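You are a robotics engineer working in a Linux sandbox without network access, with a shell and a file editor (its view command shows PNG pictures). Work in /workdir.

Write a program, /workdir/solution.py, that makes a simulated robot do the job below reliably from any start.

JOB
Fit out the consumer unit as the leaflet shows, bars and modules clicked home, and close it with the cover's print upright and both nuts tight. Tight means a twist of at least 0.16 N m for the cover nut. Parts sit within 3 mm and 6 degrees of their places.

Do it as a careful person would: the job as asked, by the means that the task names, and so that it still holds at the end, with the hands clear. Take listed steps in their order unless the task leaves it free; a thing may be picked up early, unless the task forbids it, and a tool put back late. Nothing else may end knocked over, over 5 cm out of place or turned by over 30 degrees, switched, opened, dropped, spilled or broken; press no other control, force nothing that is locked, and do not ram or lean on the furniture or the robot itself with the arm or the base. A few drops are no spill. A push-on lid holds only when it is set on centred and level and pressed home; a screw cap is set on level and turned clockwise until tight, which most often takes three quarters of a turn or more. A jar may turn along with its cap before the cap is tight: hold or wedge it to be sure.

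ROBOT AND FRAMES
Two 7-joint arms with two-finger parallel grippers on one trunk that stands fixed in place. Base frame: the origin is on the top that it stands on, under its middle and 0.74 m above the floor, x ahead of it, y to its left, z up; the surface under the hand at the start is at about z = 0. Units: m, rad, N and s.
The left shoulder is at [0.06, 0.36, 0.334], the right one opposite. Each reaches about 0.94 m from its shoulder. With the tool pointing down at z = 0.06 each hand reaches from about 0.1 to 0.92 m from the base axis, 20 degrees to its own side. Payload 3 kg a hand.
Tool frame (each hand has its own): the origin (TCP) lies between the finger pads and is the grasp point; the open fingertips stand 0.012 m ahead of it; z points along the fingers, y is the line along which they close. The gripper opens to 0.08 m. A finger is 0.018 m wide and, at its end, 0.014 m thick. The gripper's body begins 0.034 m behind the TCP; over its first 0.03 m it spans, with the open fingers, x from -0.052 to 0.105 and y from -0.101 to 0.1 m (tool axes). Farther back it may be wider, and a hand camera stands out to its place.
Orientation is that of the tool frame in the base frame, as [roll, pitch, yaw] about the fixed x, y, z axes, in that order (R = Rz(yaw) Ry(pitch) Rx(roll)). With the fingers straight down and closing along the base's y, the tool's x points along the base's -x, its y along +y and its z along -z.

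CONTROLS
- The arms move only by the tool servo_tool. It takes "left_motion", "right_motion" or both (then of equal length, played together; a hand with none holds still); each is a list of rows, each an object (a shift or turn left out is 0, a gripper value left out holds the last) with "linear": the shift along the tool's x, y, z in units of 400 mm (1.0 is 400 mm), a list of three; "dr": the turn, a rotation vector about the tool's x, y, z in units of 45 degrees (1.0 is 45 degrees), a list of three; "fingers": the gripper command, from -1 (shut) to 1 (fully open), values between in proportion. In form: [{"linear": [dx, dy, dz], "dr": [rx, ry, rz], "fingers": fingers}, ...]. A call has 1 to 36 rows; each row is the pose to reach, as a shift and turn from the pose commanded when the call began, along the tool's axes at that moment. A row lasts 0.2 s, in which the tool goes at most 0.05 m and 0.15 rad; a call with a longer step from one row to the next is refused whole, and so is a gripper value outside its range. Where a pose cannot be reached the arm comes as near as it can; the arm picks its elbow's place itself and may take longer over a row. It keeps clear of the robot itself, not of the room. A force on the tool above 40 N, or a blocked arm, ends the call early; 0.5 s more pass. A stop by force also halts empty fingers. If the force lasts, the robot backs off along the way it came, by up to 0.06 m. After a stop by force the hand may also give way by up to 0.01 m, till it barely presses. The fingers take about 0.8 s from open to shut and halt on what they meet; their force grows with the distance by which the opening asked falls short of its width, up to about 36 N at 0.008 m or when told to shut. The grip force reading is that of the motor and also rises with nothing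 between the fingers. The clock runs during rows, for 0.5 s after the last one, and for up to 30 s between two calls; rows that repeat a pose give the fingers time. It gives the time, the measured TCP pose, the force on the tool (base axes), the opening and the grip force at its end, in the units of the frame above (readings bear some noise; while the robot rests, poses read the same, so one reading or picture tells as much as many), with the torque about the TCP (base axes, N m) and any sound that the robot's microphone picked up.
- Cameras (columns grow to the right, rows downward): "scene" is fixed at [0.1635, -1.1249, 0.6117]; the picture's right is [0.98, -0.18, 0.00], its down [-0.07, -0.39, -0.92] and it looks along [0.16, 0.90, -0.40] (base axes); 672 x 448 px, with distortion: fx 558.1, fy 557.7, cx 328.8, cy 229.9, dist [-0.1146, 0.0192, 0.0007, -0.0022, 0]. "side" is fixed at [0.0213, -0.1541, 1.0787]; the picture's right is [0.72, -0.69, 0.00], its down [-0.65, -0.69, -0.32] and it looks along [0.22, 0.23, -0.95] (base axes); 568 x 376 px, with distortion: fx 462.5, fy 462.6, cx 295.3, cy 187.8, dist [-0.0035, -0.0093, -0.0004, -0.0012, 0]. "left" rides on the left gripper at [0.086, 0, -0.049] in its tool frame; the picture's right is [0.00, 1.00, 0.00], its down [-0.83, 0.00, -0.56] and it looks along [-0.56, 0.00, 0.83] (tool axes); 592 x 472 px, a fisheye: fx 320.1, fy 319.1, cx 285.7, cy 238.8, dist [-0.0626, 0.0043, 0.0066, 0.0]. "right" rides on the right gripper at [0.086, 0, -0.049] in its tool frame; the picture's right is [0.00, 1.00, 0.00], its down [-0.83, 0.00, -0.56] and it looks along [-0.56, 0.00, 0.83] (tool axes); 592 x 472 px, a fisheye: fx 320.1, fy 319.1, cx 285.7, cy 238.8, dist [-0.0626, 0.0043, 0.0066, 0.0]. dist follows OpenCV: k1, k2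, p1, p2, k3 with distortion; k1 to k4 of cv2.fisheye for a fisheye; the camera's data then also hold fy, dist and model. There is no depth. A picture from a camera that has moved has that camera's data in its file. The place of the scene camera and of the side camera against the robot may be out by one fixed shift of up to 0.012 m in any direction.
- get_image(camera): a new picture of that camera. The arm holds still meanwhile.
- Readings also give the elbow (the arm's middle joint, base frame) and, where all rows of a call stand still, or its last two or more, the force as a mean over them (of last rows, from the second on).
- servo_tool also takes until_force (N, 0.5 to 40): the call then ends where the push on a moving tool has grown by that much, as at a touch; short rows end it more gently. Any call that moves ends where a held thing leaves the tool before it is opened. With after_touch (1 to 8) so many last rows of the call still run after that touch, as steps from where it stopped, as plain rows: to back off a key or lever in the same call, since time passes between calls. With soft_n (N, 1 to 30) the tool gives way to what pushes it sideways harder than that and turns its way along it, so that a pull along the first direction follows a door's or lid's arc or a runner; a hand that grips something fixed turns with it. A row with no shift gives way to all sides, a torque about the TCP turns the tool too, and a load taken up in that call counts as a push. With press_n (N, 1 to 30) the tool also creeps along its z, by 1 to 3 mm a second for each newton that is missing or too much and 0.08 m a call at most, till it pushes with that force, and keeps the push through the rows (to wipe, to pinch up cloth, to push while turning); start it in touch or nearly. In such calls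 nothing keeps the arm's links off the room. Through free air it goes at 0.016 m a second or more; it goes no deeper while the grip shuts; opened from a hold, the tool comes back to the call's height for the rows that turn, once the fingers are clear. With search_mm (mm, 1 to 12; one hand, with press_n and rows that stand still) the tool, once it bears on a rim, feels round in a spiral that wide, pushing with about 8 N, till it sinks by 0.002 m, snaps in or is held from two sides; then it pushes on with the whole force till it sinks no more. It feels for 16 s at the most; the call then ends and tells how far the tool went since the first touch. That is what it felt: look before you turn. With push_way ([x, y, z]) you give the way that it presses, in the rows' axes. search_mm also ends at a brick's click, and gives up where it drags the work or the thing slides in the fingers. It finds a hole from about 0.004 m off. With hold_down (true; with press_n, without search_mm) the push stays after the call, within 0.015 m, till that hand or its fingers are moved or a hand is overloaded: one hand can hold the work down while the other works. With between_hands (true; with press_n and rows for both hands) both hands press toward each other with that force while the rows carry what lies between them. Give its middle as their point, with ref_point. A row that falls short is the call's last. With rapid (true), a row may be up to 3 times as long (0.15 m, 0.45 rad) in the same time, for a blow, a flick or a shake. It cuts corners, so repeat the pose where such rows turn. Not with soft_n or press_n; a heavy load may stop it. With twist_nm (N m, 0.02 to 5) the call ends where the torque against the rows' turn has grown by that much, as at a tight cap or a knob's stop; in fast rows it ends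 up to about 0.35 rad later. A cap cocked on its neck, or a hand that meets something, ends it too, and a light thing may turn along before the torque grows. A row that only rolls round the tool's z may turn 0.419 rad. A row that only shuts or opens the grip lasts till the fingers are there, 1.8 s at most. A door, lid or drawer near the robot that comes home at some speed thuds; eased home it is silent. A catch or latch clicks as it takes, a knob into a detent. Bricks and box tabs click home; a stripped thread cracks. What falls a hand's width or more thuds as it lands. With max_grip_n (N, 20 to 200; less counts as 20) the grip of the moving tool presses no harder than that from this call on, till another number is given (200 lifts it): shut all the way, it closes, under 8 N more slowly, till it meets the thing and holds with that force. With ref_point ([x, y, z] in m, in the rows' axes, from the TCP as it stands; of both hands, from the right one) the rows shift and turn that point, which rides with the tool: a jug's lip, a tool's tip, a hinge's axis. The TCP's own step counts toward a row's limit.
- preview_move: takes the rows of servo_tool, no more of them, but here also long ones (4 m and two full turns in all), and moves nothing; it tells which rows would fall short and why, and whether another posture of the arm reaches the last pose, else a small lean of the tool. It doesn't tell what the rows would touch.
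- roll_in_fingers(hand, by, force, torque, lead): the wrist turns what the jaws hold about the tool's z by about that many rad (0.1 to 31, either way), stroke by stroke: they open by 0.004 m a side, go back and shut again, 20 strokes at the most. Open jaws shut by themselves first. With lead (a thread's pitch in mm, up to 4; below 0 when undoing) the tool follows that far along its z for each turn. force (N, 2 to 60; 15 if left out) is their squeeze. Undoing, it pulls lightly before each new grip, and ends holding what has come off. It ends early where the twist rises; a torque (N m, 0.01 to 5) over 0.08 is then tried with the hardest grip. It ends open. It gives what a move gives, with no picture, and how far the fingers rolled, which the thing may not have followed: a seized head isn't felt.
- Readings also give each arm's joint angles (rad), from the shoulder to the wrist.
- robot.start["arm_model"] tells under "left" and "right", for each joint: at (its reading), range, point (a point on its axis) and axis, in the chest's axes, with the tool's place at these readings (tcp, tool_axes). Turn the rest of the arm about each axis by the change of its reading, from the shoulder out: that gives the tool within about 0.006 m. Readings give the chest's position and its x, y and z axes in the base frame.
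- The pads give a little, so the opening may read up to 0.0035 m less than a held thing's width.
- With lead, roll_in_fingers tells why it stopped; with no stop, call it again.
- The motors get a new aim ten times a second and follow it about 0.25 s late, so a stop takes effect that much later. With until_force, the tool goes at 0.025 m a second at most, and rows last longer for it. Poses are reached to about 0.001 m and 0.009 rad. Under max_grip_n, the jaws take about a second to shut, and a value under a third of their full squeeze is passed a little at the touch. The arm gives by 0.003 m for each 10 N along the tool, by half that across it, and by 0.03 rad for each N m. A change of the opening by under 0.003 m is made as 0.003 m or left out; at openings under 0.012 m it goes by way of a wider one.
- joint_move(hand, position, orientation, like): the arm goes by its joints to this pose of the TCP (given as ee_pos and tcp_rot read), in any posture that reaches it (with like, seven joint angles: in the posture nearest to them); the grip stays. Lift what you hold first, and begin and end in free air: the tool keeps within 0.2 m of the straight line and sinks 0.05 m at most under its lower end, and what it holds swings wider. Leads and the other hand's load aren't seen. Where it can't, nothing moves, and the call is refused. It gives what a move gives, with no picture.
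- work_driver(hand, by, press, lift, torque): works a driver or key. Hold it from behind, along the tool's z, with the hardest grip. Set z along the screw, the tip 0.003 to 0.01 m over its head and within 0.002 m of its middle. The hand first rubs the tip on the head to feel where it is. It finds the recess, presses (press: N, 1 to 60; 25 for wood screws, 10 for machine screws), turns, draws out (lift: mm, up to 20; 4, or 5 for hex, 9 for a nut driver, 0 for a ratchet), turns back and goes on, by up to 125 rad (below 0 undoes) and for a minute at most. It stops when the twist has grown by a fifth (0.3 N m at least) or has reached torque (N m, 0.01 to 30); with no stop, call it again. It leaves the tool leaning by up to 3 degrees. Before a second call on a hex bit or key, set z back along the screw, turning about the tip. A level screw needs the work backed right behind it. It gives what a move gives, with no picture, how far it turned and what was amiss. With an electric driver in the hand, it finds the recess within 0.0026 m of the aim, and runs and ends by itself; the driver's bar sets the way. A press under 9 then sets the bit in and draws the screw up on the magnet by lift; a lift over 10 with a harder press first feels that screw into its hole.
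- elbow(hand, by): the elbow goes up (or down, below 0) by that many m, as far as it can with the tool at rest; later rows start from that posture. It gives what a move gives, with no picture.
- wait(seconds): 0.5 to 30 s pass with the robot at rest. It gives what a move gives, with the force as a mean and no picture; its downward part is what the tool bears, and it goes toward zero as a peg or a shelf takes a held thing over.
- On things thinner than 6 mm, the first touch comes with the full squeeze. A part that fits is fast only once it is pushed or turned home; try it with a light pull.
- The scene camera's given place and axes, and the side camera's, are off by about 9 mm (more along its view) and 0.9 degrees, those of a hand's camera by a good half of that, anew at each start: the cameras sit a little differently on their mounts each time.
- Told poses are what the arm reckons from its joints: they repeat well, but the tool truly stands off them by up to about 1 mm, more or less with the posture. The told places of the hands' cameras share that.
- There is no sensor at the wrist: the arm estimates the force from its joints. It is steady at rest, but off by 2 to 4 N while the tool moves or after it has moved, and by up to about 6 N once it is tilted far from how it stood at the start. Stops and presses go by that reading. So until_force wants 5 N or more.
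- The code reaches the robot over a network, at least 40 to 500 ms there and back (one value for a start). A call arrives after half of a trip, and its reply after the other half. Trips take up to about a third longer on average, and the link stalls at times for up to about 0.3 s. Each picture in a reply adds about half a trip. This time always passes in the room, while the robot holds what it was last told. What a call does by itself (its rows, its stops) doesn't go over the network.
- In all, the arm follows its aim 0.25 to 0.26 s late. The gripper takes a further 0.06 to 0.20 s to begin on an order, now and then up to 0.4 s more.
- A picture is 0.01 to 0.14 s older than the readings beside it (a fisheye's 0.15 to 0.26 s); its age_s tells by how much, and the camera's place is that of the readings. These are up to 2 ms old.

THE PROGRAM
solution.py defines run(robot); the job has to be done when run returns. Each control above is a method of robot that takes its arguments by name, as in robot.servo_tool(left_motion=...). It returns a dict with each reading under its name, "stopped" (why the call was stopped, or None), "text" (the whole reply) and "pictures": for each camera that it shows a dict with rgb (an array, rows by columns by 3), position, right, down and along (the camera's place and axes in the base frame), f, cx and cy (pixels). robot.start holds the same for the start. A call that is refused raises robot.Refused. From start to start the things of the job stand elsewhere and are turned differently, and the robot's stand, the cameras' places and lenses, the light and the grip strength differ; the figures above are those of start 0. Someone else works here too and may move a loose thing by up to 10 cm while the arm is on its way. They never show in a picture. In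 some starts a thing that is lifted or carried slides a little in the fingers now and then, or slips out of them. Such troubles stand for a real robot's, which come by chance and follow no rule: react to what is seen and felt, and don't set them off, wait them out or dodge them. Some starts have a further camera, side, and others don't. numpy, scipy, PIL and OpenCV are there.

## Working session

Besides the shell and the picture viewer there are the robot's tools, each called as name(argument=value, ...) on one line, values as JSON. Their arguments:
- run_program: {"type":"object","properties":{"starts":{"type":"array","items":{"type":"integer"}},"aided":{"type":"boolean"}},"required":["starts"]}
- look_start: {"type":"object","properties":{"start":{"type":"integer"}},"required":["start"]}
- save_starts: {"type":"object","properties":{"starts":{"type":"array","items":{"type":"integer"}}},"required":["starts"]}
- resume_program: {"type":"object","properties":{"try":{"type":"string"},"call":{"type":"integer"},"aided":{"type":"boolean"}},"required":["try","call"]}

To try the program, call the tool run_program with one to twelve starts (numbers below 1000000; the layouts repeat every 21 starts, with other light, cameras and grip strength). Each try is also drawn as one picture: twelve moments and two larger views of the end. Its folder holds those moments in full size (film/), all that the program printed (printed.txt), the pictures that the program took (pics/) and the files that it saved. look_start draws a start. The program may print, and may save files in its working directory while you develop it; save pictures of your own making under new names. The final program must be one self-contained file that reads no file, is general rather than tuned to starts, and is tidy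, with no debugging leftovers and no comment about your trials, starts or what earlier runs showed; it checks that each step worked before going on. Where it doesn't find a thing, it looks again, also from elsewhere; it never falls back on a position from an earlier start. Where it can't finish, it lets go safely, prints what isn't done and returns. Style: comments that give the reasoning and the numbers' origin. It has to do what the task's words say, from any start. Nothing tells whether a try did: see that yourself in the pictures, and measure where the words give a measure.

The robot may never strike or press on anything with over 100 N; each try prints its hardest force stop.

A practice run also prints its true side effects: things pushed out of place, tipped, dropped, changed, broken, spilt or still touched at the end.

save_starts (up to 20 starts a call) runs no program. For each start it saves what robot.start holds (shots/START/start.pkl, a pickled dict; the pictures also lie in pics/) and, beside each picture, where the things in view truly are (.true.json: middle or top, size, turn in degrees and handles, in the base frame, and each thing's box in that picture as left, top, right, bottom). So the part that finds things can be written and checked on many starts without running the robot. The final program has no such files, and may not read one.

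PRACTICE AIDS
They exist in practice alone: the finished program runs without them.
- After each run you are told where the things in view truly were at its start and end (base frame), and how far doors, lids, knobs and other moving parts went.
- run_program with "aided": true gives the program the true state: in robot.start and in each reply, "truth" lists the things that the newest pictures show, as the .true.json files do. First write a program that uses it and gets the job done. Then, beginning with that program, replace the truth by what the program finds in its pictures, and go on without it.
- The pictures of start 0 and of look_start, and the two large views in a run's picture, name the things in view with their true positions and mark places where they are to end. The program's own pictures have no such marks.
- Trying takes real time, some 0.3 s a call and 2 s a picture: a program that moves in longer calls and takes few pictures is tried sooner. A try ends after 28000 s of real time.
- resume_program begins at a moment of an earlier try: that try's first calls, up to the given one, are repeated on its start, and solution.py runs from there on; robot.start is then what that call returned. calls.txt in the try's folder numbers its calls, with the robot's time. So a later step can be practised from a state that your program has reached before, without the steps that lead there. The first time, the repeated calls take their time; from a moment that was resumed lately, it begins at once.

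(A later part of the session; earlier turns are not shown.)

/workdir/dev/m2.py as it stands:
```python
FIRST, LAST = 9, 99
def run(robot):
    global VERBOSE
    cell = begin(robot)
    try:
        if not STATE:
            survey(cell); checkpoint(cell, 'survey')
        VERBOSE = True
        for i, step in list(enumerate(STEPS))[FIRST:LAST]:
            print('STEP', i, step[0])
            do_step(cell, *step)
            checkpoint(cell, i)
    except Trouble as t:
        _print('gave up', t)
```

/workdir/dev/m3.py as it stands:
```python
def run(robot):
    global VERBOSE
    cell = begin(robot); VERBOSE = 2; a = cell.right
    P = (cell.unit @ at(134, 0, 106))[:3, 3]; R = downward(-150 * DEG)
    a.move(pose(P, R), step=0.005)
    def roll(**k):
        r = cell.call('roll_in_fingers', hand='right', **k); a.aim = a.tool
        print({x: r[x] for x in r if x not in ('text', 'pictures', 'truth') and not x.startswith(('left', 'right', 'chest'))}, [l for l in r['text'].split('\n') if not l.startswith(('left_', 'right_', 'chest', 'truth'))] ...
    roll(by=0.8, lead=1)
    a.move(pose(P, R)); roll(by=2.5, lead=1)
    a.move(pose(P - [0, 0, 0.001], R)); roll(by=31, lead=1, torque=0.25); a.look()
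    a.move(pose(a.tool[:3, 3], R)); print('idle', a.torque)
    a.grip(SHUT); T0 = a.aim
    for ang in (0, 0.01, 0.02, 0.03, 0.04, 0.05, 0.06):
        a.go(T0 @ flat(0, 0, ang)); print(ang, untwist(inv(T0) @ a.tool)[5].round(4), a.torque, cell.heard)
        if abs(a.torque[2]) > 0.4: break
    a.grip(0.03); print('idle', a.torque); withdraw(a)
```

```bash
cd /workdir; wc -l src/*.py dev/hook.py dev/m2.py dev/m3.py; cat src/a_base.py src/b_kin.py src/c_model.py
```

```text
   83 src/a_base.py
  138 src/b_kin.py
  177 src/c_model.py
  165 src/d_vision.py
   74 src/e_find.py
  176 src/f_arm.py
   59 src/g_cell.py
  162 src/h_survey.py
  190 src/i_grasp.py
  226 src/j_handle.py
  113 src/k_seat.py
   79 src/l_close.py
   34 src/y_run.py
   58 dev/hook.py
   14 dev/m2.py
   17 dev/m3.py
 1765 total
import itertools

import cv2
import numpy as np
from scipy.ndimage import gaussian_filter1d
from scipy.optimize import least_squares
from scipy.spatial.transform import Rotation

MM = 0.001
DEG = np.pi / 180
UP = np.array([0.0, 0.0, 1.0])


class Trouble(Exception):
    """A step did not work; the caller may try it again another way."""


class NoWay(Trouble):
    """An arm cannot get to a posture; nothing has been touched."""


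# ---------------------------------------------------------------- poses (4 x 4 matrices)

def turn(axis, angle):
    """Rotation matrices about x, y or z (0, 1, 2) for any array of angles."""
    angle = np.asarray(angle, float)
    i, j = (axis + 1) % 3, (axis + 2) % 3
    R = np.zeros(angle.shape + (3, 3))
    R[..., axis, axis] = 1
    R[..., i, i] = R[..., j, j] = np.cos(angle)
    R[..., j, i] = np.sin(angle)
    R[..., i, j] = -R[..., j, i]
    return R


def pose(p=(0, 0, 0), R=None):
    T = np.eye(4)
    T[:3, 3] = p
    if R is not None:
        T[:3, :3] = R
    return T


def flat(x, y, yaw, z=0.0):
    return pose((x, y, z), turn(2, yaw))


def twist(v):
    """The pose for a shift v[:3] and a rotation vector v[3:]."""
    return pose(v[:3], cv2.Rodrigues(np.array(v[3:6], float))[0])


def untwist(T):
    return np.r_[T[:3, 3], Rotation.from_matrix(T[:3, :3]).as_rotvec()]


def inv(T):
    return pose(-T[:3, :3].T @ T[:3, 3], T[:3, :3].T)


def apply(T, points):
    return np.asarray(points) @ T[:3, :3].T + T[:3, 3]


def moved(T, shift):
    return pose(T[:3, 3] + shift, T[:3, :3])


def raised(T, dz):
    return moved(T, UP * dz)


def yaw_of(T):
    return np.arctan2(T[1, 0], T[0, 0])


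def wrap(angle, period=2 * np.pi):
    return (angle + period / 2) % period - period / 2


def downward(yaw, lean=0.0):
    """Tool pointing down with its camera toward `yaw`; a positive lean lifts the camera's side."""
    return turn(2, yaw) @ turn(1, -lean) @ np.diag([1.0, -1.0, -1.0])


# ---------------------------------------------------------------- kinematics and clearance

# Link lengths, as the distances between the axes in robot.start["arm_model"].
UPPER, FORE, CRANK, WRIST, REACH = 0.316, 0.384, 0.0825, 0.088, 0.2072

# Balls (x, y, z, radius in mm) that fill the right arm's links; the left arm is its mirror image.
BASE_BALLS = [(-50, y, -300, 75) for y in (-25, 25)] + [(0, 0, z, 82 if z < -280 else 65) for z in range(-320, -90, 35)]
SHOULDER_BALLS = [(0, -15, -95, 60), (0, -40, -50, 60), (0, -70, 0, 60), (0, 0, 0, 60), (0, 70, 0, 60)]
UPPER_BALLS = [(0, 0, 70, 72), (0, 0, 130, 62), (0, 0, 185, 60), (0, 0, 235, 60), (40, 25, 275, 60),
               (82, 55, 316, 56), (82, -55, 316, 56)]
FORE_BALLS = [(0, 0, -330, 68), (0, 0, -270, 60), (0, 0, -220, 58), (0, 45, -170, 45), (0, 80, -120, 35),
              (0, 80, -65, 42), (0, 80, 0, 50), (0, 0, 0, 50)]
WRIST_BALLS = [(-45, -15, 0, 55), (-88, 0, -38, 47), (-88, 0, 15, 47)]
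# The hand, in the tool frame: flange and its button, body, the box on -x, the camera on its stalk.
HAND_BALLS = ([(0, 0, -140, 46), (0, 0, -110, 42), (-42, -42, -125, 30)]
              + [(0, y, -75, 29) for y in range(-72, 73, 36)] + [(0, y, -51, 17) for y in range(-88, 89, 22)]
              + [(-37, y, z, 18) for y in (-8, 8) for z in (-56, -70)]
              + [(91, 0, -56, 19), (68, 0, -68, 10), (48, 0, -80, 10)])
SHUT = 0.0
OPEN = 0.08


def finger_balls(opening):
    """Each finger is 18 mm wide and 14 thick up to 6 mm behind the TCP, and spreads outward from there."""
    return [(x, side * (opening / MM / 2 + y), z, r) for side in (-1, 1) for x in (-2.5, 2.5)
            for y, z, r in ((7, 5.5, 7), (7, -2, 7.5), (11, -13, 8.5), (16, -26, 10))]


def balls(rows):
    return np.array(rows, float).reshape(-1, 4) * MM


def carry_balls(R, origin, local):
    """Local balls riding on frames (R, origin) -> array [frame, ball, 4]."""
    centres = np.einsum('nij,kj->nki', R, local[:, :3]) + origin[:, None]
    return np.concatenate([centres, np.broadcast_to(local[:, 3:], centres.shape[:2] + (1,))], axis=2)


def ball_gap(a, b):
    """Smallest gap between two sets of balls, for each leading index."""
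    apart = np.linalg.norm(a[..., :, None, :3] - b[..., None, :, :3], axis=-1)
    return (apart - a[..., :, None, 3] - b[..., None, :, 3]).min(axis=(-1, -2))


def box_gap(spheres, solids):
    """Smallest gap between balls and a list of boxes (pose of the middle, half sizes), for each leading index."""
    poses, halves = np.array([s[0] for s in solids]), np.array([s[1] for s in solids])
    local = (spheres[..., None, :, :3] - poses[:, None, :3, 3]) @ poses[:, :3, :3]
    out = np.abs(local) - halves[:, None]
    apart = np.linalg.norm(np.maximum(out, 0), axis=-1) + np.minimum(out.max(axis=-1), 0)
    return (apart - spheres[..., None, :, 3]).min(axis=(-1, -2))


def solid(T, x0, x1, y0, y1, z0, z1):
    """A box given by its bounds in mm in the frame T."""
    low, high = np.array([x0, y0, z0]) * MM, np.array([x1, y1, z1]) * MM
    return T @ pose((low + high) / 2), (high - low) / 2


class Chain:
    """One arm's geometry. The joints turn about z, y, z, y, z, y, z of the stretched, upright arm."""

    def __init__(self, start, side):
        model = start['arm_model'][side]
        self.limits = np.array(model['range'])
        self.shoulder = np.array(start['chest position']) + model['point'][0]
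        self.mirror = np.array([1.0, 1.0 if side == 'right' else -1.0, 1.0])

    def frames(self, q):
        """Axes and origins of shoulder, upper arm, forearm, wrist and tool, before mirroring."""
        R1 = turn(2, q[:, 0])
        R3 = R1 @ turn(1, q[:, 1]) @ turn(2, q[:, 2])
        R4 = R3 @ turn(1, q[:, 3])
        R5 = R4 @ turn(2, q[:, 4])
        R6 = R5 @ turn(1, q[:, 5])
        wrist = R3 @ [CRANK, 0, UPPER] + R4 @ [-CRANK, 0, FORE]
        zero = np.zeros_like(wrist)
        return (R1, zero), (R3, zero), (R5, wrist), (R6, wrist), (R6 @ turn(2, q[:, 6]), wrist + R6 @ [-WRIST, 0, REACH])

    def tool(self, q):
        R, p = self.frames(np.array([q]))[-1]
        return pose(p[0] * self.mirror + self.shoulder, R[0] * np.outer(self.mirror, self.mirror))

    def body(self, q, extra):
        """Balls of trunk, upper arm, forearm, wrist and hand; `extra` are fingers and load in the tool frame."""
        frames = self.frames(q)
        hand = np.r_[balls(HAND_BALLS), extra * np.r_[self.mirror, 1]]
        still = np.broadcast_to(np.eye(3), frames[0][0].shape), frames[0][1]
        local = [balls(b) for b in (BASE_BALLS, SHOULDER_BALLS, UPPER_BALLS, FORE_BALLS, WRIST_BALLS)] + [hand]
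        parts = [carry_balls(*f, b) * np.r_[self.mirror, 1] + np.r_[self.shoulder, 0]
                 for f, b in zip((still,) + frames, local)]
        return [np.concatenate(parts[:2], axis=1)] + parts[2:]

    def postures(self, T, count=72):
        """All postures that reach T, in closed form, for `count` angles of the last joint."""
        R = T[:3, :3] * np.outer(self.mirror, self.mirror)
        hub = (T[:3, 3] - self.shoulder) * self.mirror - REACH * R[:, 2]
        q7 = np.arange(count) * 2 * np.pi / count - np.arctan2(hub @ R[:, 1], hub @ R[:, 0])
        R6 = R @ turn(2, -q7)
        v = np.einsum('nij,ni->nj', R6, hub + WRIST * R6[:, :, 0])
        a, b = np.hypot(CRANK, UPPER), np.hypot(CRANK, FORE)
        with np.errstate(invalid='ignore'):
            q4 = np.arctan2(CRANK, UPPER) + np.arctan2(CRANK, FORE) + np.arccos(((v * v).sum(1) - a * a - b * b) / (2 * a * b))
            v4 = turn(1, -q4) @ [CRANK, 0, UPPER] + [-CRANK, 0, FORE]
            swing = np.arcsin(-v[:, 1] / v4[:, 0])
        found = []
        for q5 in (swing, np.pi - swing):
            q6 = np.arctan2(v4[:, 0] * np.cos(q5), v4[:, 2]) - np.arctan2(v[:, 0], v[:, 2])
            R3 = R6 @ turn(1, -q6) @ turn(2, -q5) @ turn(1, -q4)
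            for s in (1, -1):
                found.append(np.c_[np.arctan2(s * R3[:, 1, 2], s * R3[:, 0, 2]), s * np.arccos(np.clip(R3[:, 2, 2], -1, 1)),
                                   np.arctan2(s * R3[:, 2, 1], -s * R3[:, 2, 0]), q4, q5, q6, q7])
        middle = self.limits.mean(axis=1)
        q = np.concatenate(found)
        q = wrap(q[np.isfinite(q).all(axis=1)] - middle) + middle
        return q[self.slack(q) > 0]

    def follow(self, q, T):
        """The posture for a nearby pose that is reached from q with the least joint motion."""
        for _ in range(3):
            R, p = self.frames(q + np.r_[np.zeros((1, 7)), 1e-5 * np.eye(7)])[-1]
            slopes = np.c_[p[1:] - p[0], 0.2 * Rotation.from_matrix(R[1:] @ R[0].T).as_rotvec()].T / 1e-5
            spin = Rotation.from_matrix(T[:3, :3] * np.outer(self.mirror, self.mirror) @ R[0].T).as_rotvec()
            miss = np.r_[(T[:3, 3] - self.shoulder) * self.mirror - p[0], 0.2 * spin]
            q = q + slopes.T @ np.linalg.solve(slopes @ slopes.T + 1e-5 * np.eye(6), miss)
        return q

    def slack(self, q):
        """How far the joint nearest to its end is from it."""
        return np.minimum(q - self.limits[:, 0], self.limits[:, 1] - q).min(axis=-1)

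    def own_gap(self, body):
        trunk, upper, fore, wrist, hand = body
        far = np.concatenate([fore[:, 3:], wrist, hand], axis=1)
        return np.minimum.reduce([ball_gap(far, trunk), ball_gap(far[:, 3:], upper[:, :4]),
                                  ball_gap(hand[:, 3:], fore[:, :6]) + 0.01])


# ---------------------------------------------------------------- the things of the job

# Colours of upward faces after white balance, with the floor of the case as 1.
PAINT = {'case': (1, 1, 1), 'light': (1.28, 1.28, 1.28), 'white': (1.45, 1.45, 1.45), 'dark': (0.44, 0.44, 0.44),
         'black': (0.36, 0.35, 0.35), 'hole': (0.25, 0.24, 0.23), 'slate': (0.92, 0.93, 0.96),
         'red': (1.1, 0.38, 0.35), 'yellow': (1.33, 1.07, 0.27), 'purple': (0.65, 0.46, 0.9), 'blue': (0.35, 0.6, 1.2),
         'green': (0.35, 0.87, 0.47), 'orange': (1.42, 0.73, 0.39), 'navy': (0.27, 0.33, 0.62), 'moss': (0.28, 0.56, 0.26),
         'brass': (1.25, 1.0, 0.5), 'copper': (1.1, 0.5, 0.18), 'nut': (1.1, 0.78, 0.25),
         'knurl': (1.35, 0.87, 0.22), 'bore': (0.22, 0.14, 0.04), 'wood': (1.0, 0.84, 0.57), 'board': (1.0, 0.93, 0.78), 'hidden': (0, 0, 0)}
PAINTS = list(PAINT)
COLOURS = np.array([PAINT[name] for name in PAINTS], np.float32)
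SIDE_SHADE = np.array([0.63, 0.61, 0.56])  # upright faces get less light, partly off the wood

# All measures are in mm, taken from calibrated hand-camera pictures. In a thing's own frame x runs to the
# right and y away from the viewer as the leaflet shows it, and z = 0 is its underside.
PITCH = 18.0
RAIL_SEAT, POCKET_SEAT, NOTCH_SEAT = 22.0, 25.0, 21.0
SHOULDER, NOSE = 44.5, 66.0
STUD_X, POST_TOP, STUD_TOP = 134.0, 78.0, 92.0
POCKET_X, POCKET_Y, NOTCH_X, WALL_Y, SLOT_Y = 60.0, 62.0, 60.0, -88.5, -36.5
WALL_TOP, COVER_TOP, NUT_TOP, TOOTH = 45.0, 37.6, 18.0, 10.0
# The leaflet's row, from the end stop to the right; the strip in the case repeats it.
ROW = [('red', -99), ('yellow', -63), ('purple', -36), ('blue', -18), ('blue', 0), ('black', 18), ('green', 36),
       ('green', 54), ('orange', 72), ('blank', 90), ('blank', 108)]


def block(paint, x, y, half_x, half_y, z0, z1, round_=False, edges=True):
    return x - half_x, y - half_y, z0, x + half_x, y + half_y, z1, PAINTS.index(paint), round_, edges


def patch(paint, x, y, half_x, half_y, z, round_=False, edges=True):
    return block(paint, x, y, half_x, half_y, z - 0.1, z, round_, edges)


class Shape:
    """Upright boxes and cylinders with their paint: enough to predict a picture and to keep clear of the thing."""

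    def __init__(self, blocks):
        self.rows = rows = np.array(blocks, float)
        self.low, self.high = rows[:, :3] * MM, rows[:, 3:6] * MM
        self.paint, self.round, self.edged = rows[:, 6].astype(int), rows[:, 7] > 0, rows[:, 8] > 0
        self.middle, self.half = (self.low + self.high) / 2, (self.high - self.low) / 2
        self.bulky = self.half[:, 2] > 0.5 * MM

    def shifted(self, by):
        return self.rows + np.r_[by / MM, by / MM, 0, 0, 0]

    def solids(self, T):
        return [(T @ pose(m), h) for m, h in zip(self.middle[self.bulky], self.half[self.bulky])]

    def bounds(self, T):
        return solid(T, *np.c_[self.low.min(axis=0), self.high.max(axis=0)].ravel() / MM)

    def wire(self, T):
        """Points along the edges of the box around the whole shape, as balls without size."""
        ticks = np.array(list(itertools.product(np.linspace(0, 1, 7), repeat=3)))
        ticks = ticks[(ticks % 1 == 0).sum(axis=1) >= 2]
        points = self.low.min(axis=0) * (1 - ticks) + self.high.max(axis=0) * ticks
        return np.c_[apply(T, points), np.zeros(len(points))]

    def cast(self, origin, rays):
        """Distance, paint and surface normal where rays (in the shape's frame) first meet it."""
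        origin = np.broadcast_to(origin, rays.shape)
        rays = np.where(np.abs(rays) < 1e-9, 1e-9, rays)
        a, b = (self.low - origin[:, None]) / rays[:, None], (self.high - origin[:, None]) / rays[:, None]
        enter, leave = np.minimum(a, b), np.maximum(a, b)
        if self.round.any():
            off, way = origin[:, None, :2] - self.middle[self.round, :2], rays[:, None, :2]
            square = (way ** 2).sum(-1)
            mid = -(off * way).sum(-1) / square
            spare = (self.half[self.round, 0] ** 2 - ((off + mid[..., None] * way) ** 2).sum(-1)) / square
            span = np.sign(spare) * np.sqrt(np.abs(spare))
            enter[:, self.round, :2], leave[:, self.round, :2] = (mid - span)[..., None], (mid + span)[..., None]
        near = enter.max(axis=2)
        near[(near > leave.min(axis=2)) | (near < 0)] = np.inf
        every, first = np.arange(len(rays)), near.argmin(axis=1)
        face = np.eye(3)[enter[every, first].argmax(axis=1)]
        return near[every, first], self.paint[first], -face * np.sign(rays)

    def outline(self, eye, step):
        """Points along the edges and their directions; a cylinder's flanks are where `eye` sees them."""
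        points, ways = [], []
        for m, h, is_round, bulky in zip(*(a[self.edged] for a in (self.middle, self.half, self.round, self.bulky))):
            lines = []
            if is_round:
                angles = np.linspace(0, 2 * np.pi, max(8, int(2 * np.pi * h[0] / step)), endpoint=False)
                radial = np.c_[np.cos(angles), np.sin(angles), 0 * angles]
                for level in (1, -1)[:1 + bulky]:
                    points.append(m + radial * h[0] + level * UP * h[2])
                    ways.append(np.cross(UP, radial))
                across = np.cross(UP, eye - m)
                lines = [(m + s * h[0] * across / np.linalg.norm(across), 2) for s in (-1, 1) if bulky]
            else:
                for signs in itertools.product((-1, 0, 1), repeat=3):
                    if signs.count(0) == 1 and (bulky or signs[2] == 1):
                        lines.append((m + h * signs, signs.index(0)))
            for centre, axis in lines:
                count = int(np.clip(2 * h[axis] / step, 1, 30))
                way = np.tile(np.eye(3)[axis], (count, 1))
                points.append(centre + way * ((np.arange(count) + 1) / (count + 1) * 2 - 1)[:, None] * h[axis])
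                ways.append(way)
        return np.concatenate(points), np.concatenate(ways)


def module_shape(colour):
    poles = (-PITCH / 2, PITCH / 2) if colour in ('red', 'yellow') else (0,)
    half = len(poles) * PITCH / 2 - 0.2
    blocks = [block('light', 0, 0, half, 41, 6, SHOULDER), block('light', 0, 0, half, 22.5, SHOULDER, NOSE)]
    blocks += [block('light', 0, y, half, 11.5, 0, 6, edges=False) for y in (-29.5, 29.5)]
    blocks += [patch('hole', x, SLOT_Y, 4.25, 1.75, SHOULDER + 0.15) for x in poles]
    if colour == 'blank':
        return Shape(blocks)
    blocks += [patch('dark', x, y, 3.75, 3.75, SHOULDER + 0.4, True) for x in poles for y in (32, -28.5)]
    blocks.append(patch(colour, 0, 13.5, half - 0.75, 7.5, NOSE + 0.9))
    if colour == 'orange':
        return Shape(blocks + [block(colour, 0, -8, 6, 6, NOSE, 70, True)])
    return Shape(blocks + [patch('dark', 0, -7, half - 2.5, 9, NOSE + 0.9),
                           block(colour, 0, -11.75, half - 2.8, 3.25, NOSE, 73, edges=False)])


def unit_shape():
    blocks = [block('board', 0, 0, 157, 102, 0, 12, edges=False), block('case', 0, 0, 142, 87, 12, 15, edges=False),
              block('case', 0, -WALL_Y, 145, 1.5, 12, 45), block('case', 0, WALL_Y, 47, 1.5, 12, 45),
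              block('case', 2, 0, 120, 12.5, 15, 20.5, edges=False), block('black', -119.5, 0, 2, 21, 15, 49, edges=False),
              patch('white', 0, -55, 117.5, 8, 15.2, edges=False)]
    for s, colour in ((-1, 'blue'), (1, 'green')):
        blocks += [block('case', s * 143.5, 0, 1.5, 87, 12, 45), block('case', s * 109, WALL_Y, 36, 1.5, 12, 45),
                   block('case', s * NOTCH_X, WALL_Y, 13, 1.5, 12, NOTCH_SEAT, edges=False),
                   block('case', 2, s * 15, 120, 2.5, 15, 27.5, edges=False),
                   block('light', s * STUD_X, 0, 6, 6, 15, POST_TOP, True, False),
                   block('light', s * STUD_X, 0, 2.5, 2.5, POST_TOP, STUD_TOP, True, False),
                   block('case', s * POCKET_X, POCKET_Y, 44, 8, 15, POCKET_SEAT, edges=False),
                   patch(colour, s * POCKET_X, POCKET_Y, 41, 6, POCKET_SEAT + 0.1)]
        for r in (-1, 1):
            blocks += [block('case', s * POCKET_X, POCKET_Y + r * 9.25, 46.5, 1.25, 15, 28, edges=False),
                       block('case', s * POCKET_X + r * 45.25, POCKET_Y, 1.25, 8, 15, 28, edges=False)]
    blocks += [patch('dark', x, 0, 8, 2.5, 20.6) for x in range(-100, 101, 40)]
    blocks += [patch('slate' if colour == 'blank' else colour, x, -55, 17 if x < -50 else 8, 7, 15.3) for colour, x in ROW]
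    return Shape(blocks)


def bar_shape(colour):
    return Shape([block(colour, 0, 0, 43, 7, 0, 14), block('brass', 0, 0, 40, 4, 14, 22)])


def cover_shape():
    blocks = [patch('yellow', -100, -68, 7, 7, COVER_TOP + 0.2, True, False)]
    for s in (-1, 1):
        blocks += [block('white', 0, s * 56.8, 145.5, 33.6, COVER_TOP - 3, COVER_TOP),
                   block('white', s * 131.85, 0, 13.65, 23.2, COVER_TOP - 3, COVER_TOP),
                   block('white', 0, s * 88.9, 145.5, 1.5, 0, COVER_TOP - 3, edges=False),
                   block('white', s * 144, 0, 1.5, 87, 0, COVER_TOP - 3, edges=False),
                   block('light', 0, s * 60, 26, 6, COVER_TOP, 56, edges=False),
                   patch('hole', s * STUD_X, 0, 3.5, 3.5, COVER_TOP + 0.1, True)]
    return Shape(blocks)


MODULES, BARS = list(dict(ROW)), ['neutral', 'earth']
SHAPES = {colour: module_shape(colour) for colour in MODULES}
SHAPES.update(
    unit=unit_shape(), cover=cover_shape(), neutral=bar_shape('navy'), earth=bar_shape('moss'),
    inlet=Shape([block('black', 0, y, 15.2, 2.3, 0.9, 24) for y in (-4.5, 4.5)] + [block('black', 0, 0, 12, 2.2, 0.9, 24)]),
    comb=Shape([block('slate', 0, 0, 62, 4, 10, 21)] + [block('copper', x, 0, 3.2, 0.9, 0, 10) for x in range(-54, 55, 18)]),
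    holder=Shape([block('wood', 0, y, 57, 8, -5, TOOTH, edges=False) for y in (-10, 10)]),
    nut=Shape([block('knurl', 0, 0, 10, 10, 6, NUT_TOP, True), block('knurl', 0, 0, 5.3, 5.3, 0, 6, True),
               patch('nut', 0, 0, 9.9, 9.9, NUT_TOP + 0.05, True, False), patch('bore', 0, 0, 2.8, 2.8, NUT_TOP + 0.1, True)]))
TABLE = Shape([block('wood', 400, 0, 450, 750, -40, 0, edges=False)])


def hand_shape(opening):
    """What the hand hides from its own camera, with a little to spare."""
    y = opening / MM / 2
    return Shape([block('hidden', 0, 0, 22, 104, -100, -32)]
                 + [block('hidden', 0, s * (y + 7.5), 10.5, 8.3, -12, 13.5) for s in (-1, 1)]
                 + [block('hidden', 0, s * (y + 15), 12, 14, -36, -7) for s in (-1, 1)])
```

```bash
cd /workdir; cat src/d_vision.py src/e_find.py
```

```text
# ---------------------------------------------------------------- pictures

def tone(colour):
    """Brightness, red-green and blue-green as logarithms, so that shade shifts only the first, which counts less."""
    return (np.log(colour + 0.06) @ np.array([[0.16, 1, 0], [0.16, -1, -1], [0.16, 0, 1]])).astype(np.float32)


class View:
    """One fisheye picture with the camera's pose, and the hand that it shows."""

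    def __init__(self, picture, tool, opening, mount, white):
        self.rgb = picture['rgb'].astype(np.float32)
        self.told = pose(picture['position'], np.array([picture['right'], picture['down'], picture['along']]).T)
        self.focal, self.centre = np.array([picture['f'], picture['fy']]), np.array([picture['cx'], picture['cy']])
        self.lens = np.r_[np.asarray(picture['dist'])[::-1], 1]
        self.tool, self.hand = tool, (hand_shape(opening), tool)
        self.correct(mount, white)
        pixels = np.dstack(np.meshgrid(np.arange(0, 592, 8), np.arange(0, 472, 8))).reshape(-1, 2) + 3.5
        clear = self.shows(pixels) & np.isinf(trace([self.hand], self, self.rays(pixels))[0])
        clear = cv2.resize(clear.reshape(59, 74).astype(np.float32), self.rgb.shape[1::-1], interpolation=cv2.INTER_NEAREST)
        self.clear = cv2.erode(clear, np.ones((11, 11)))  # 1 where the picture shows the room, not the hand

    def correct(self, mount, white):
        self.T = self.told @ mount
        self.eye = self.T[:3, 3]
        self.image = (self.rgb / white).astype(np.float32)
        self.tones = tone(self.image)

    def project(self, points):
        p = (points - self.eye) @ self.T[:3, :3]
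        off_axis = np.hypot(p[..., 0], p[..., 1]) + 1e-12
        angle = np.arctan2(off_axis, p[..., 2])
        return p[..., :2] * (angle * np.polyval(self.lens, angle ** 2) / off_axis)[..., None] * self.focal + self.centre

    def rays(self, pixels):
        xy = (pixels - self.centre) / self.focal
        bent = np.hypot(xy[:, 0], xy[:, 1]) + 1e-12
        angle = bent
        for _ in range(6):
            angle = bent / np.polyval(self.lens, angle ** 2)
        return np.c_[xy * (np.sin(angle) / bent)[:, None], np.cos(angle)] @ self.T[:3, :3].T

    def shows(self, pixels):
        """Inside the frame and inside the lens's circle (radius about 310 pixels)."""
        return (((pixels > 4) & (pixels < np.array(self.rgb.shape[1::-1]) - 5)).all(axis=-1)
                & (np.linalg.norm(pixels - self.centre, axis=-1) < 300))


def sample(image, pixels):
    rows = pixels.reshape(-1, pixels.shape[-2], 2).astype(np.float32)
    values = cv2.remap(image, rows, None, cv2.INTER_LINEAR, borderMode=cv2.BORDER_REPLICATE)
    return values.reshape(pixels.shape[:-1] + image.shape[2:])


def trace(scene, view, rays):
    """Distance, paint and expected colour along a view's rays into a list of (shape, pose)."""
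    depth, paint, facing_up = np.full(len(rays), np.inf), np.full(len(rays), PAINTS.index('hidden')), np.zeros((len(rays), 1))
    for shape, T in scene:
        d, p, normal = shape.cast(apply(inv(T), view.eye), rays @ T[:3, :3])
        nearer = d < depth
        depth[nearer], paint[nearer], facing_up[nearer] = d[nearer], p[nearer], normal[nearer] @ T[2:3, :3].T
    # Right under the hand, upward faces get less than half of the light.
    x, y, z = apply(inv(view.tool), view.eye + np.minimum(depth, 1)[:, None] * rays).T
    light = 1 - 0.55 * np.exp(-(x / 0.025) ** 2 - (y / 0.08) ** 2 - (z / 0.06) ** 2)
    return depth, paint, tone(COLOURS[paint] * np.where(facing_up > 0.6, light[:, None], SIDE_SHADE))


class Edges:
    """The edge points of a shape that a view should show, each with the step in colour expected across it."""

    def __init__(self, view, shape, T, others):
        self.view = view
        eye = apply(inv(T), view.eye)
        points, ways = shape.outline(eye, max(2 * MM, np.linalg.norm(eye) / 60))
        pixels = view.project(apply(T, points))
        along = view.project(apply(T, points + ways * MM)) - pixels
        length = np.linalg.norm(along, axis=1)
        keep = view.shows(pixels) & (length > 0.25)
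        points, pixels, across = points[keep], pixels[keep], (along[:, ::-1] * [1, -1] / (length[:, None] + 1e-9))[keep]
        probes = pixels + np.array([-2.2, -0.3, 0.3, 2.2])[:, None, None] * across
        scene = [(shape, T), view.hand, (TABLE, np.eye(4))] + others
        depth, paint, colour = (a.reshape((4, len(points)) + a.shape[1:])
                                for a in trace(scene, view, view.rays(probes.reshape(-1, 2))))
        step = colour[2] - colour[1]
        size = np.linalg.norm(step, axis=1)
        wide = np.linalg.norm(colour[3] - colour[0] - step, axis=1) < 0.5 * size
        bare = depth[1:3].min(axis=0) > np.linalg.norm(points - eye, axis=1) - 2 * MM
        keep = bare & wide & (size > 0.17) & (paint != PAINTS.index('hidden')).all(axis=0)
        self.points, self.across, self.step, self.size = points[keep], across[keep], step[keep], size[keep]

    def likeness(self, seen):
        """0 to 1: how well steps in colour (edge points on the last axis but one) match the expected ones."""
        match = (seen * self.step).sum(axis=-1) / self.size
        cosine = match / (np.linalg.norm(seen, axis=-1) + 1e-6)
        return np.clip(match / (0.35 * self.size), 0, 1) * np.clip(2.5 * cosine - 0.75, 0, 1)

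    def support(self, poses, reach=2.0):
        """For each pose, the share of the edges that the picture has within about `reach` pixels."""
        pixels = self.view.project(np.einsum('nij,kj->nki', poses[:, :3, :3], self.points) + poses[:, None, :3, 3])
        tones = cv2.GaussianBlur(self.view.tones, (0, 0), 0.4 * reach)
        return self.likeness(sample(tones, pixels + reach * self.across) - sample(tones, pixels - reach * self.across)).mean(axis=1)

    def offsets(self, T, reach):
        """How many pixels each edge lies off its predicted place, and how far to trust that."""
        steps = np.arange(-reach - 2.5, reach + 2.51, 0.5)
        lines = self.view.project(apply(T, self.points)) + steps[:, None, None] * self.across
        profile = sum(sample(self.view.image, lines + k * self.across[:, ::-1] * [1, -1]) for k in (-1, 0, 1)) / 3
        slope = np.linalg.norm(gaussian_filter1d(profile, 1.8, axis=0, order=1, mode='nearest'), axis=-1)
        before, top, after = slope[3:-5], slope[4:-4], slope[5:-3]
        trust = (top > before) * (top >= after) * self.likeness(tone(profile[8:]) - tone(profile[:-8]))
        best = (trust * np.sqrt(top) * np.exp(-0.5 * (steps[4:-4, None] / reach) ** 2)).argmax(axis=0)
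        before, top, after, trust = (a[best, np.arange(len(best))] for a in (before, top, after, trust))
        between = np.clip(0.5 * (before - after) / np.minimum(before - 2 * top + after, -1e-9), -1, 1)
        return steps[best + 4] + 0.5 * between, trust * np.clip(top / 0.06, 0, 1)


def fit(views, shape, T, others, spread, reaches=(5, 3, 2, 1.5), frame=None):
    """Move a shape's pose till its edges lie on those in the views.

    `spread` is how far T may be off in shift and turn, in the axes of `frame` (the thing's own if left out).
    Returns the pose and the share of its edges found there.
    """
    frame = T if frame is None else frame
    spread = np.asarray(spread, float)
    change = np.zeros(6)

    def placed(v):
        return frame @ twist(v * spread) @ inv(frame) @ T

    for reach in reaches:
        edges = [e for e in (Edges(view, shape, placed(change), others) for view in views) if len(e.points)]
        if sum(len(e.points) for e in edges) < 8:
            return T, 0.0
        offset, trust = np.concatenate([e.offsets(placed(change), reach) for e in edges], axis=1)

        def positions(v):
            return np.concatenate([(e.view.project(apply(placed(v), e.points)) * e.across).sum(axis=1) for e in edges])

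        slopes = (np.array([positions(change + 0.01 * d) for d in np.eye(6)]) - positions(change)).T / 0.01
        step = np.zeros(6)
        for scale in reach * np.array([1, 0.5, 0.35, 0.3, 0.3]):
            # Neighbouring points share their errors, so each counts as if it were good to 1.5 pixels.
            weight = trust / (1 + ((offset - slopes @ step) / scale) ** 2) ** 2 / 1.5 ** 2
            step = np.linalg.solve(slopes.T * weight @ slopes + np.eye(6), slopes.T * weight @ offset - change)
        change = change + step
    T = placed(change)
    return T, np.average([e.support(T[None])[0] for e in edges], weights=[len(e.points) for e in edges])


def scan(views, shape, T, others, shifts, reach=3.0, frame=None):
    """The best of many changes (rows of shift and turn, in `frame`) to a pose, as a start for fit."""
    frame = T if frame is None else frame
    changes = np.tile(np.eye(4), (len(shifts), 1, 1))
    changes[:, :3, :3], changes[:, :3, 3] = Rotation.from_rotvec(shifts[:, 3:]).as_matrix(), shifts[:, :3]
    poses = frame @ changes @ (inv(frame) @ T)
    edges = [Edges(view, shape, T, others) for view in views]
    score = np.zeros(len(poses)) + sum(e.support(poses, reach) * len(e.points) for e in edges if len(e.points))
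    return poses[(score * (1 - 0.05 * np.abs(shifts[:, :3]).sum(axis=1) / np.abs(shifts[:, :3]).max())).argmax()]


def grid(x=(0,), y=(0,), z=(0,), roll=(0,), pitch=(0,), yaw=(0,)):
    """All combinations of shifts (mm) and turns (degrees)."""
    return np.array(list(itertools.product(x, y, z, roll, pitch, yaw))) * ([MM] * 3 + [DEG] * 3)


# ---------------------------------------------------------------- finding things anywhere on the table

SPOT = 2.5 * MM
TONE_SPREAD = np.array([0.18, 0.1, 0.13], np.float32)  # how far a tone strays between lights and cameras


def pattern(shape, rest):
    """A shape from above, as groups of points of one height and paint, and a ring of free air (paint None)."""
    corners = shape.wire(rest)[:, :3]
    low, high = corners.min(axis=0) - 6 * MM, corners.max(axis=0) + 6 * MM
    x, y = np.meshgrid(np.arange(low[0], high[0], MM), np.arange(low[1], high[1], MM))
    tops = np.c_[x.ravel(), y.ravel(), np.ones(x.size)]
    depth, paint, _ = shape.cast(apply(inv(rest), tops), np.tile(-rest[2, :3], (x.size, 1)))
    inside = np.isfinite(depth)
    level = np.round((1 - np.where(inside, depth, 1)) / (3 * MM))
    groups = {(z, p): inside & (level == z) & (paint == p) for z, p in set(zip(level[inside], paint[inside]))}
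    apart = cv2.distanceTransform((~inside).reshape(x.shape).astype(np.uint8), cv2.DIST_L2, 3).ravel()
    groups[round(0.6 * level.max()), None] = (apart > 2.5) & (apart < 6)
    cores = {key: cv2.erode(g.reshape(x.shape).astype(np.uint8), np.ones((2, 2))).ravel() > 0 for key, g in groups.items()}
    return [(z * 3 * MM, p, tops[core, :2][::core.sum() // 1500 + 1]) for (z, p), core in cores.items() if core.sum() >= 12]


class Plan:
    """Views merged on level planes: how much each spot at some height looks like a paint, or like free air."""

    def __init__(self, views, low, high):
        self.views, self.maps = views, {}
        self.spots = np.dstack(np.meshgrid(*(np.arange(a, b, SPOT) for a, b in zip(low, high))))

    def level(self, z):
        return np.dstack([self.spots, np.full(self.spots.shape[:2], z)])

    def map(self, z, paint):
        if (z, paint) not in self.maps:
            points, wood = self.level(z), tone(np.array(PAINT['wood']))
            wanted = wood if paint is None else tone(COLOURS[paint])
            spread = TONE_SPREAD + 0.2 * np.abs(wanted - wood)  # blur mixes in the surroundings
            total, weights, most = np.zeros((3,) + points.shape[:2])
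            for view in self.views:
                pixels = view.project(points)
                clear = sample(view.clear, pixels) * (view.eye[2] > z + 0.02)
                like = clear / (1 + (((sample(view.tones, pixels) - wanted) / spread) ** 2).sum(axis=-1) / 6) ** 3
                # Near and steep views are the sharpest and the least hidden.
                weight = (view.eye[2] - z) ** 4 / ((points - view.eye) ** 2).sum(axis=-1) ** 4
                total, weights, most = total + like * weight, weights + clear * weight, np.maximum(most, like)
            # Air is free if any view sees the table through it.
            self.maps[z, paint] = (most if paint is None else total / (weights + 1e-3)).astype(np.float32)
        return self.maps[z, paint]

    def outside(self, solids):
        points = self.level(0.005).reshape(-1, 3)
        inside = [(np.abs(apply(inv(T), points)) < half).all(axis=1) for T, half in solids]
        return ~np.any(inside, axis=0).reshape(self.spots.shape[:2])

    def candidates(self, shape, rest, taken):
        """Places outside the boxes `taken` for a shape that rests so, best first: (score from 0 to 1, pose)."""
        groups, yaws = pattern(shape, rest), np.arange(0, 360, 5) * DEG
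        # A small mark tells as much about a thing's kind as a large plain face.
        weights = np.array([min(len(points), 200) ** 0.5 for *_, points in groups])
        reach = int(max(np.linalg.norm(points, axis=1).max() for *_, points in groups) / SPOT) + 1
        bins = (np.arange(-reach, reach + 2) - 0.5) * SPOT
        scores = np.zeros(yaws.shape + self.spots.shape[:2], np.float32)
        for score, R in zip(scores, turn(2, yaws)[:, :2, :2]):
            for (z, paint, points), weight in zip(groups, weights / weights.sum()):
                kernel = np.histogram2d(*(R @ points.T)[::-1], bins)[0]
                score += weight * np.log(cv2.filter2D(self.map(z, paint), -1, kernel / kernel.sum()) + 0.05)
        scores = np.exp(scores) * self.outside(taken)
        while scores.max() > 0:
            k, row, column = np.unravel_index(scores.argmax(), scores.shape)
            yield scores[k, row, column], flat(*self.spots[row, column], yaws[k]) @ rest
            alike = np.abs(wrap(yaws - yaws[k])) < 150 * DEG  # turned end for end, it is another candidate
            scores[alike, max(row - 7, 0):row + 8, max(column - 7, 0):column + 8] = 0
```

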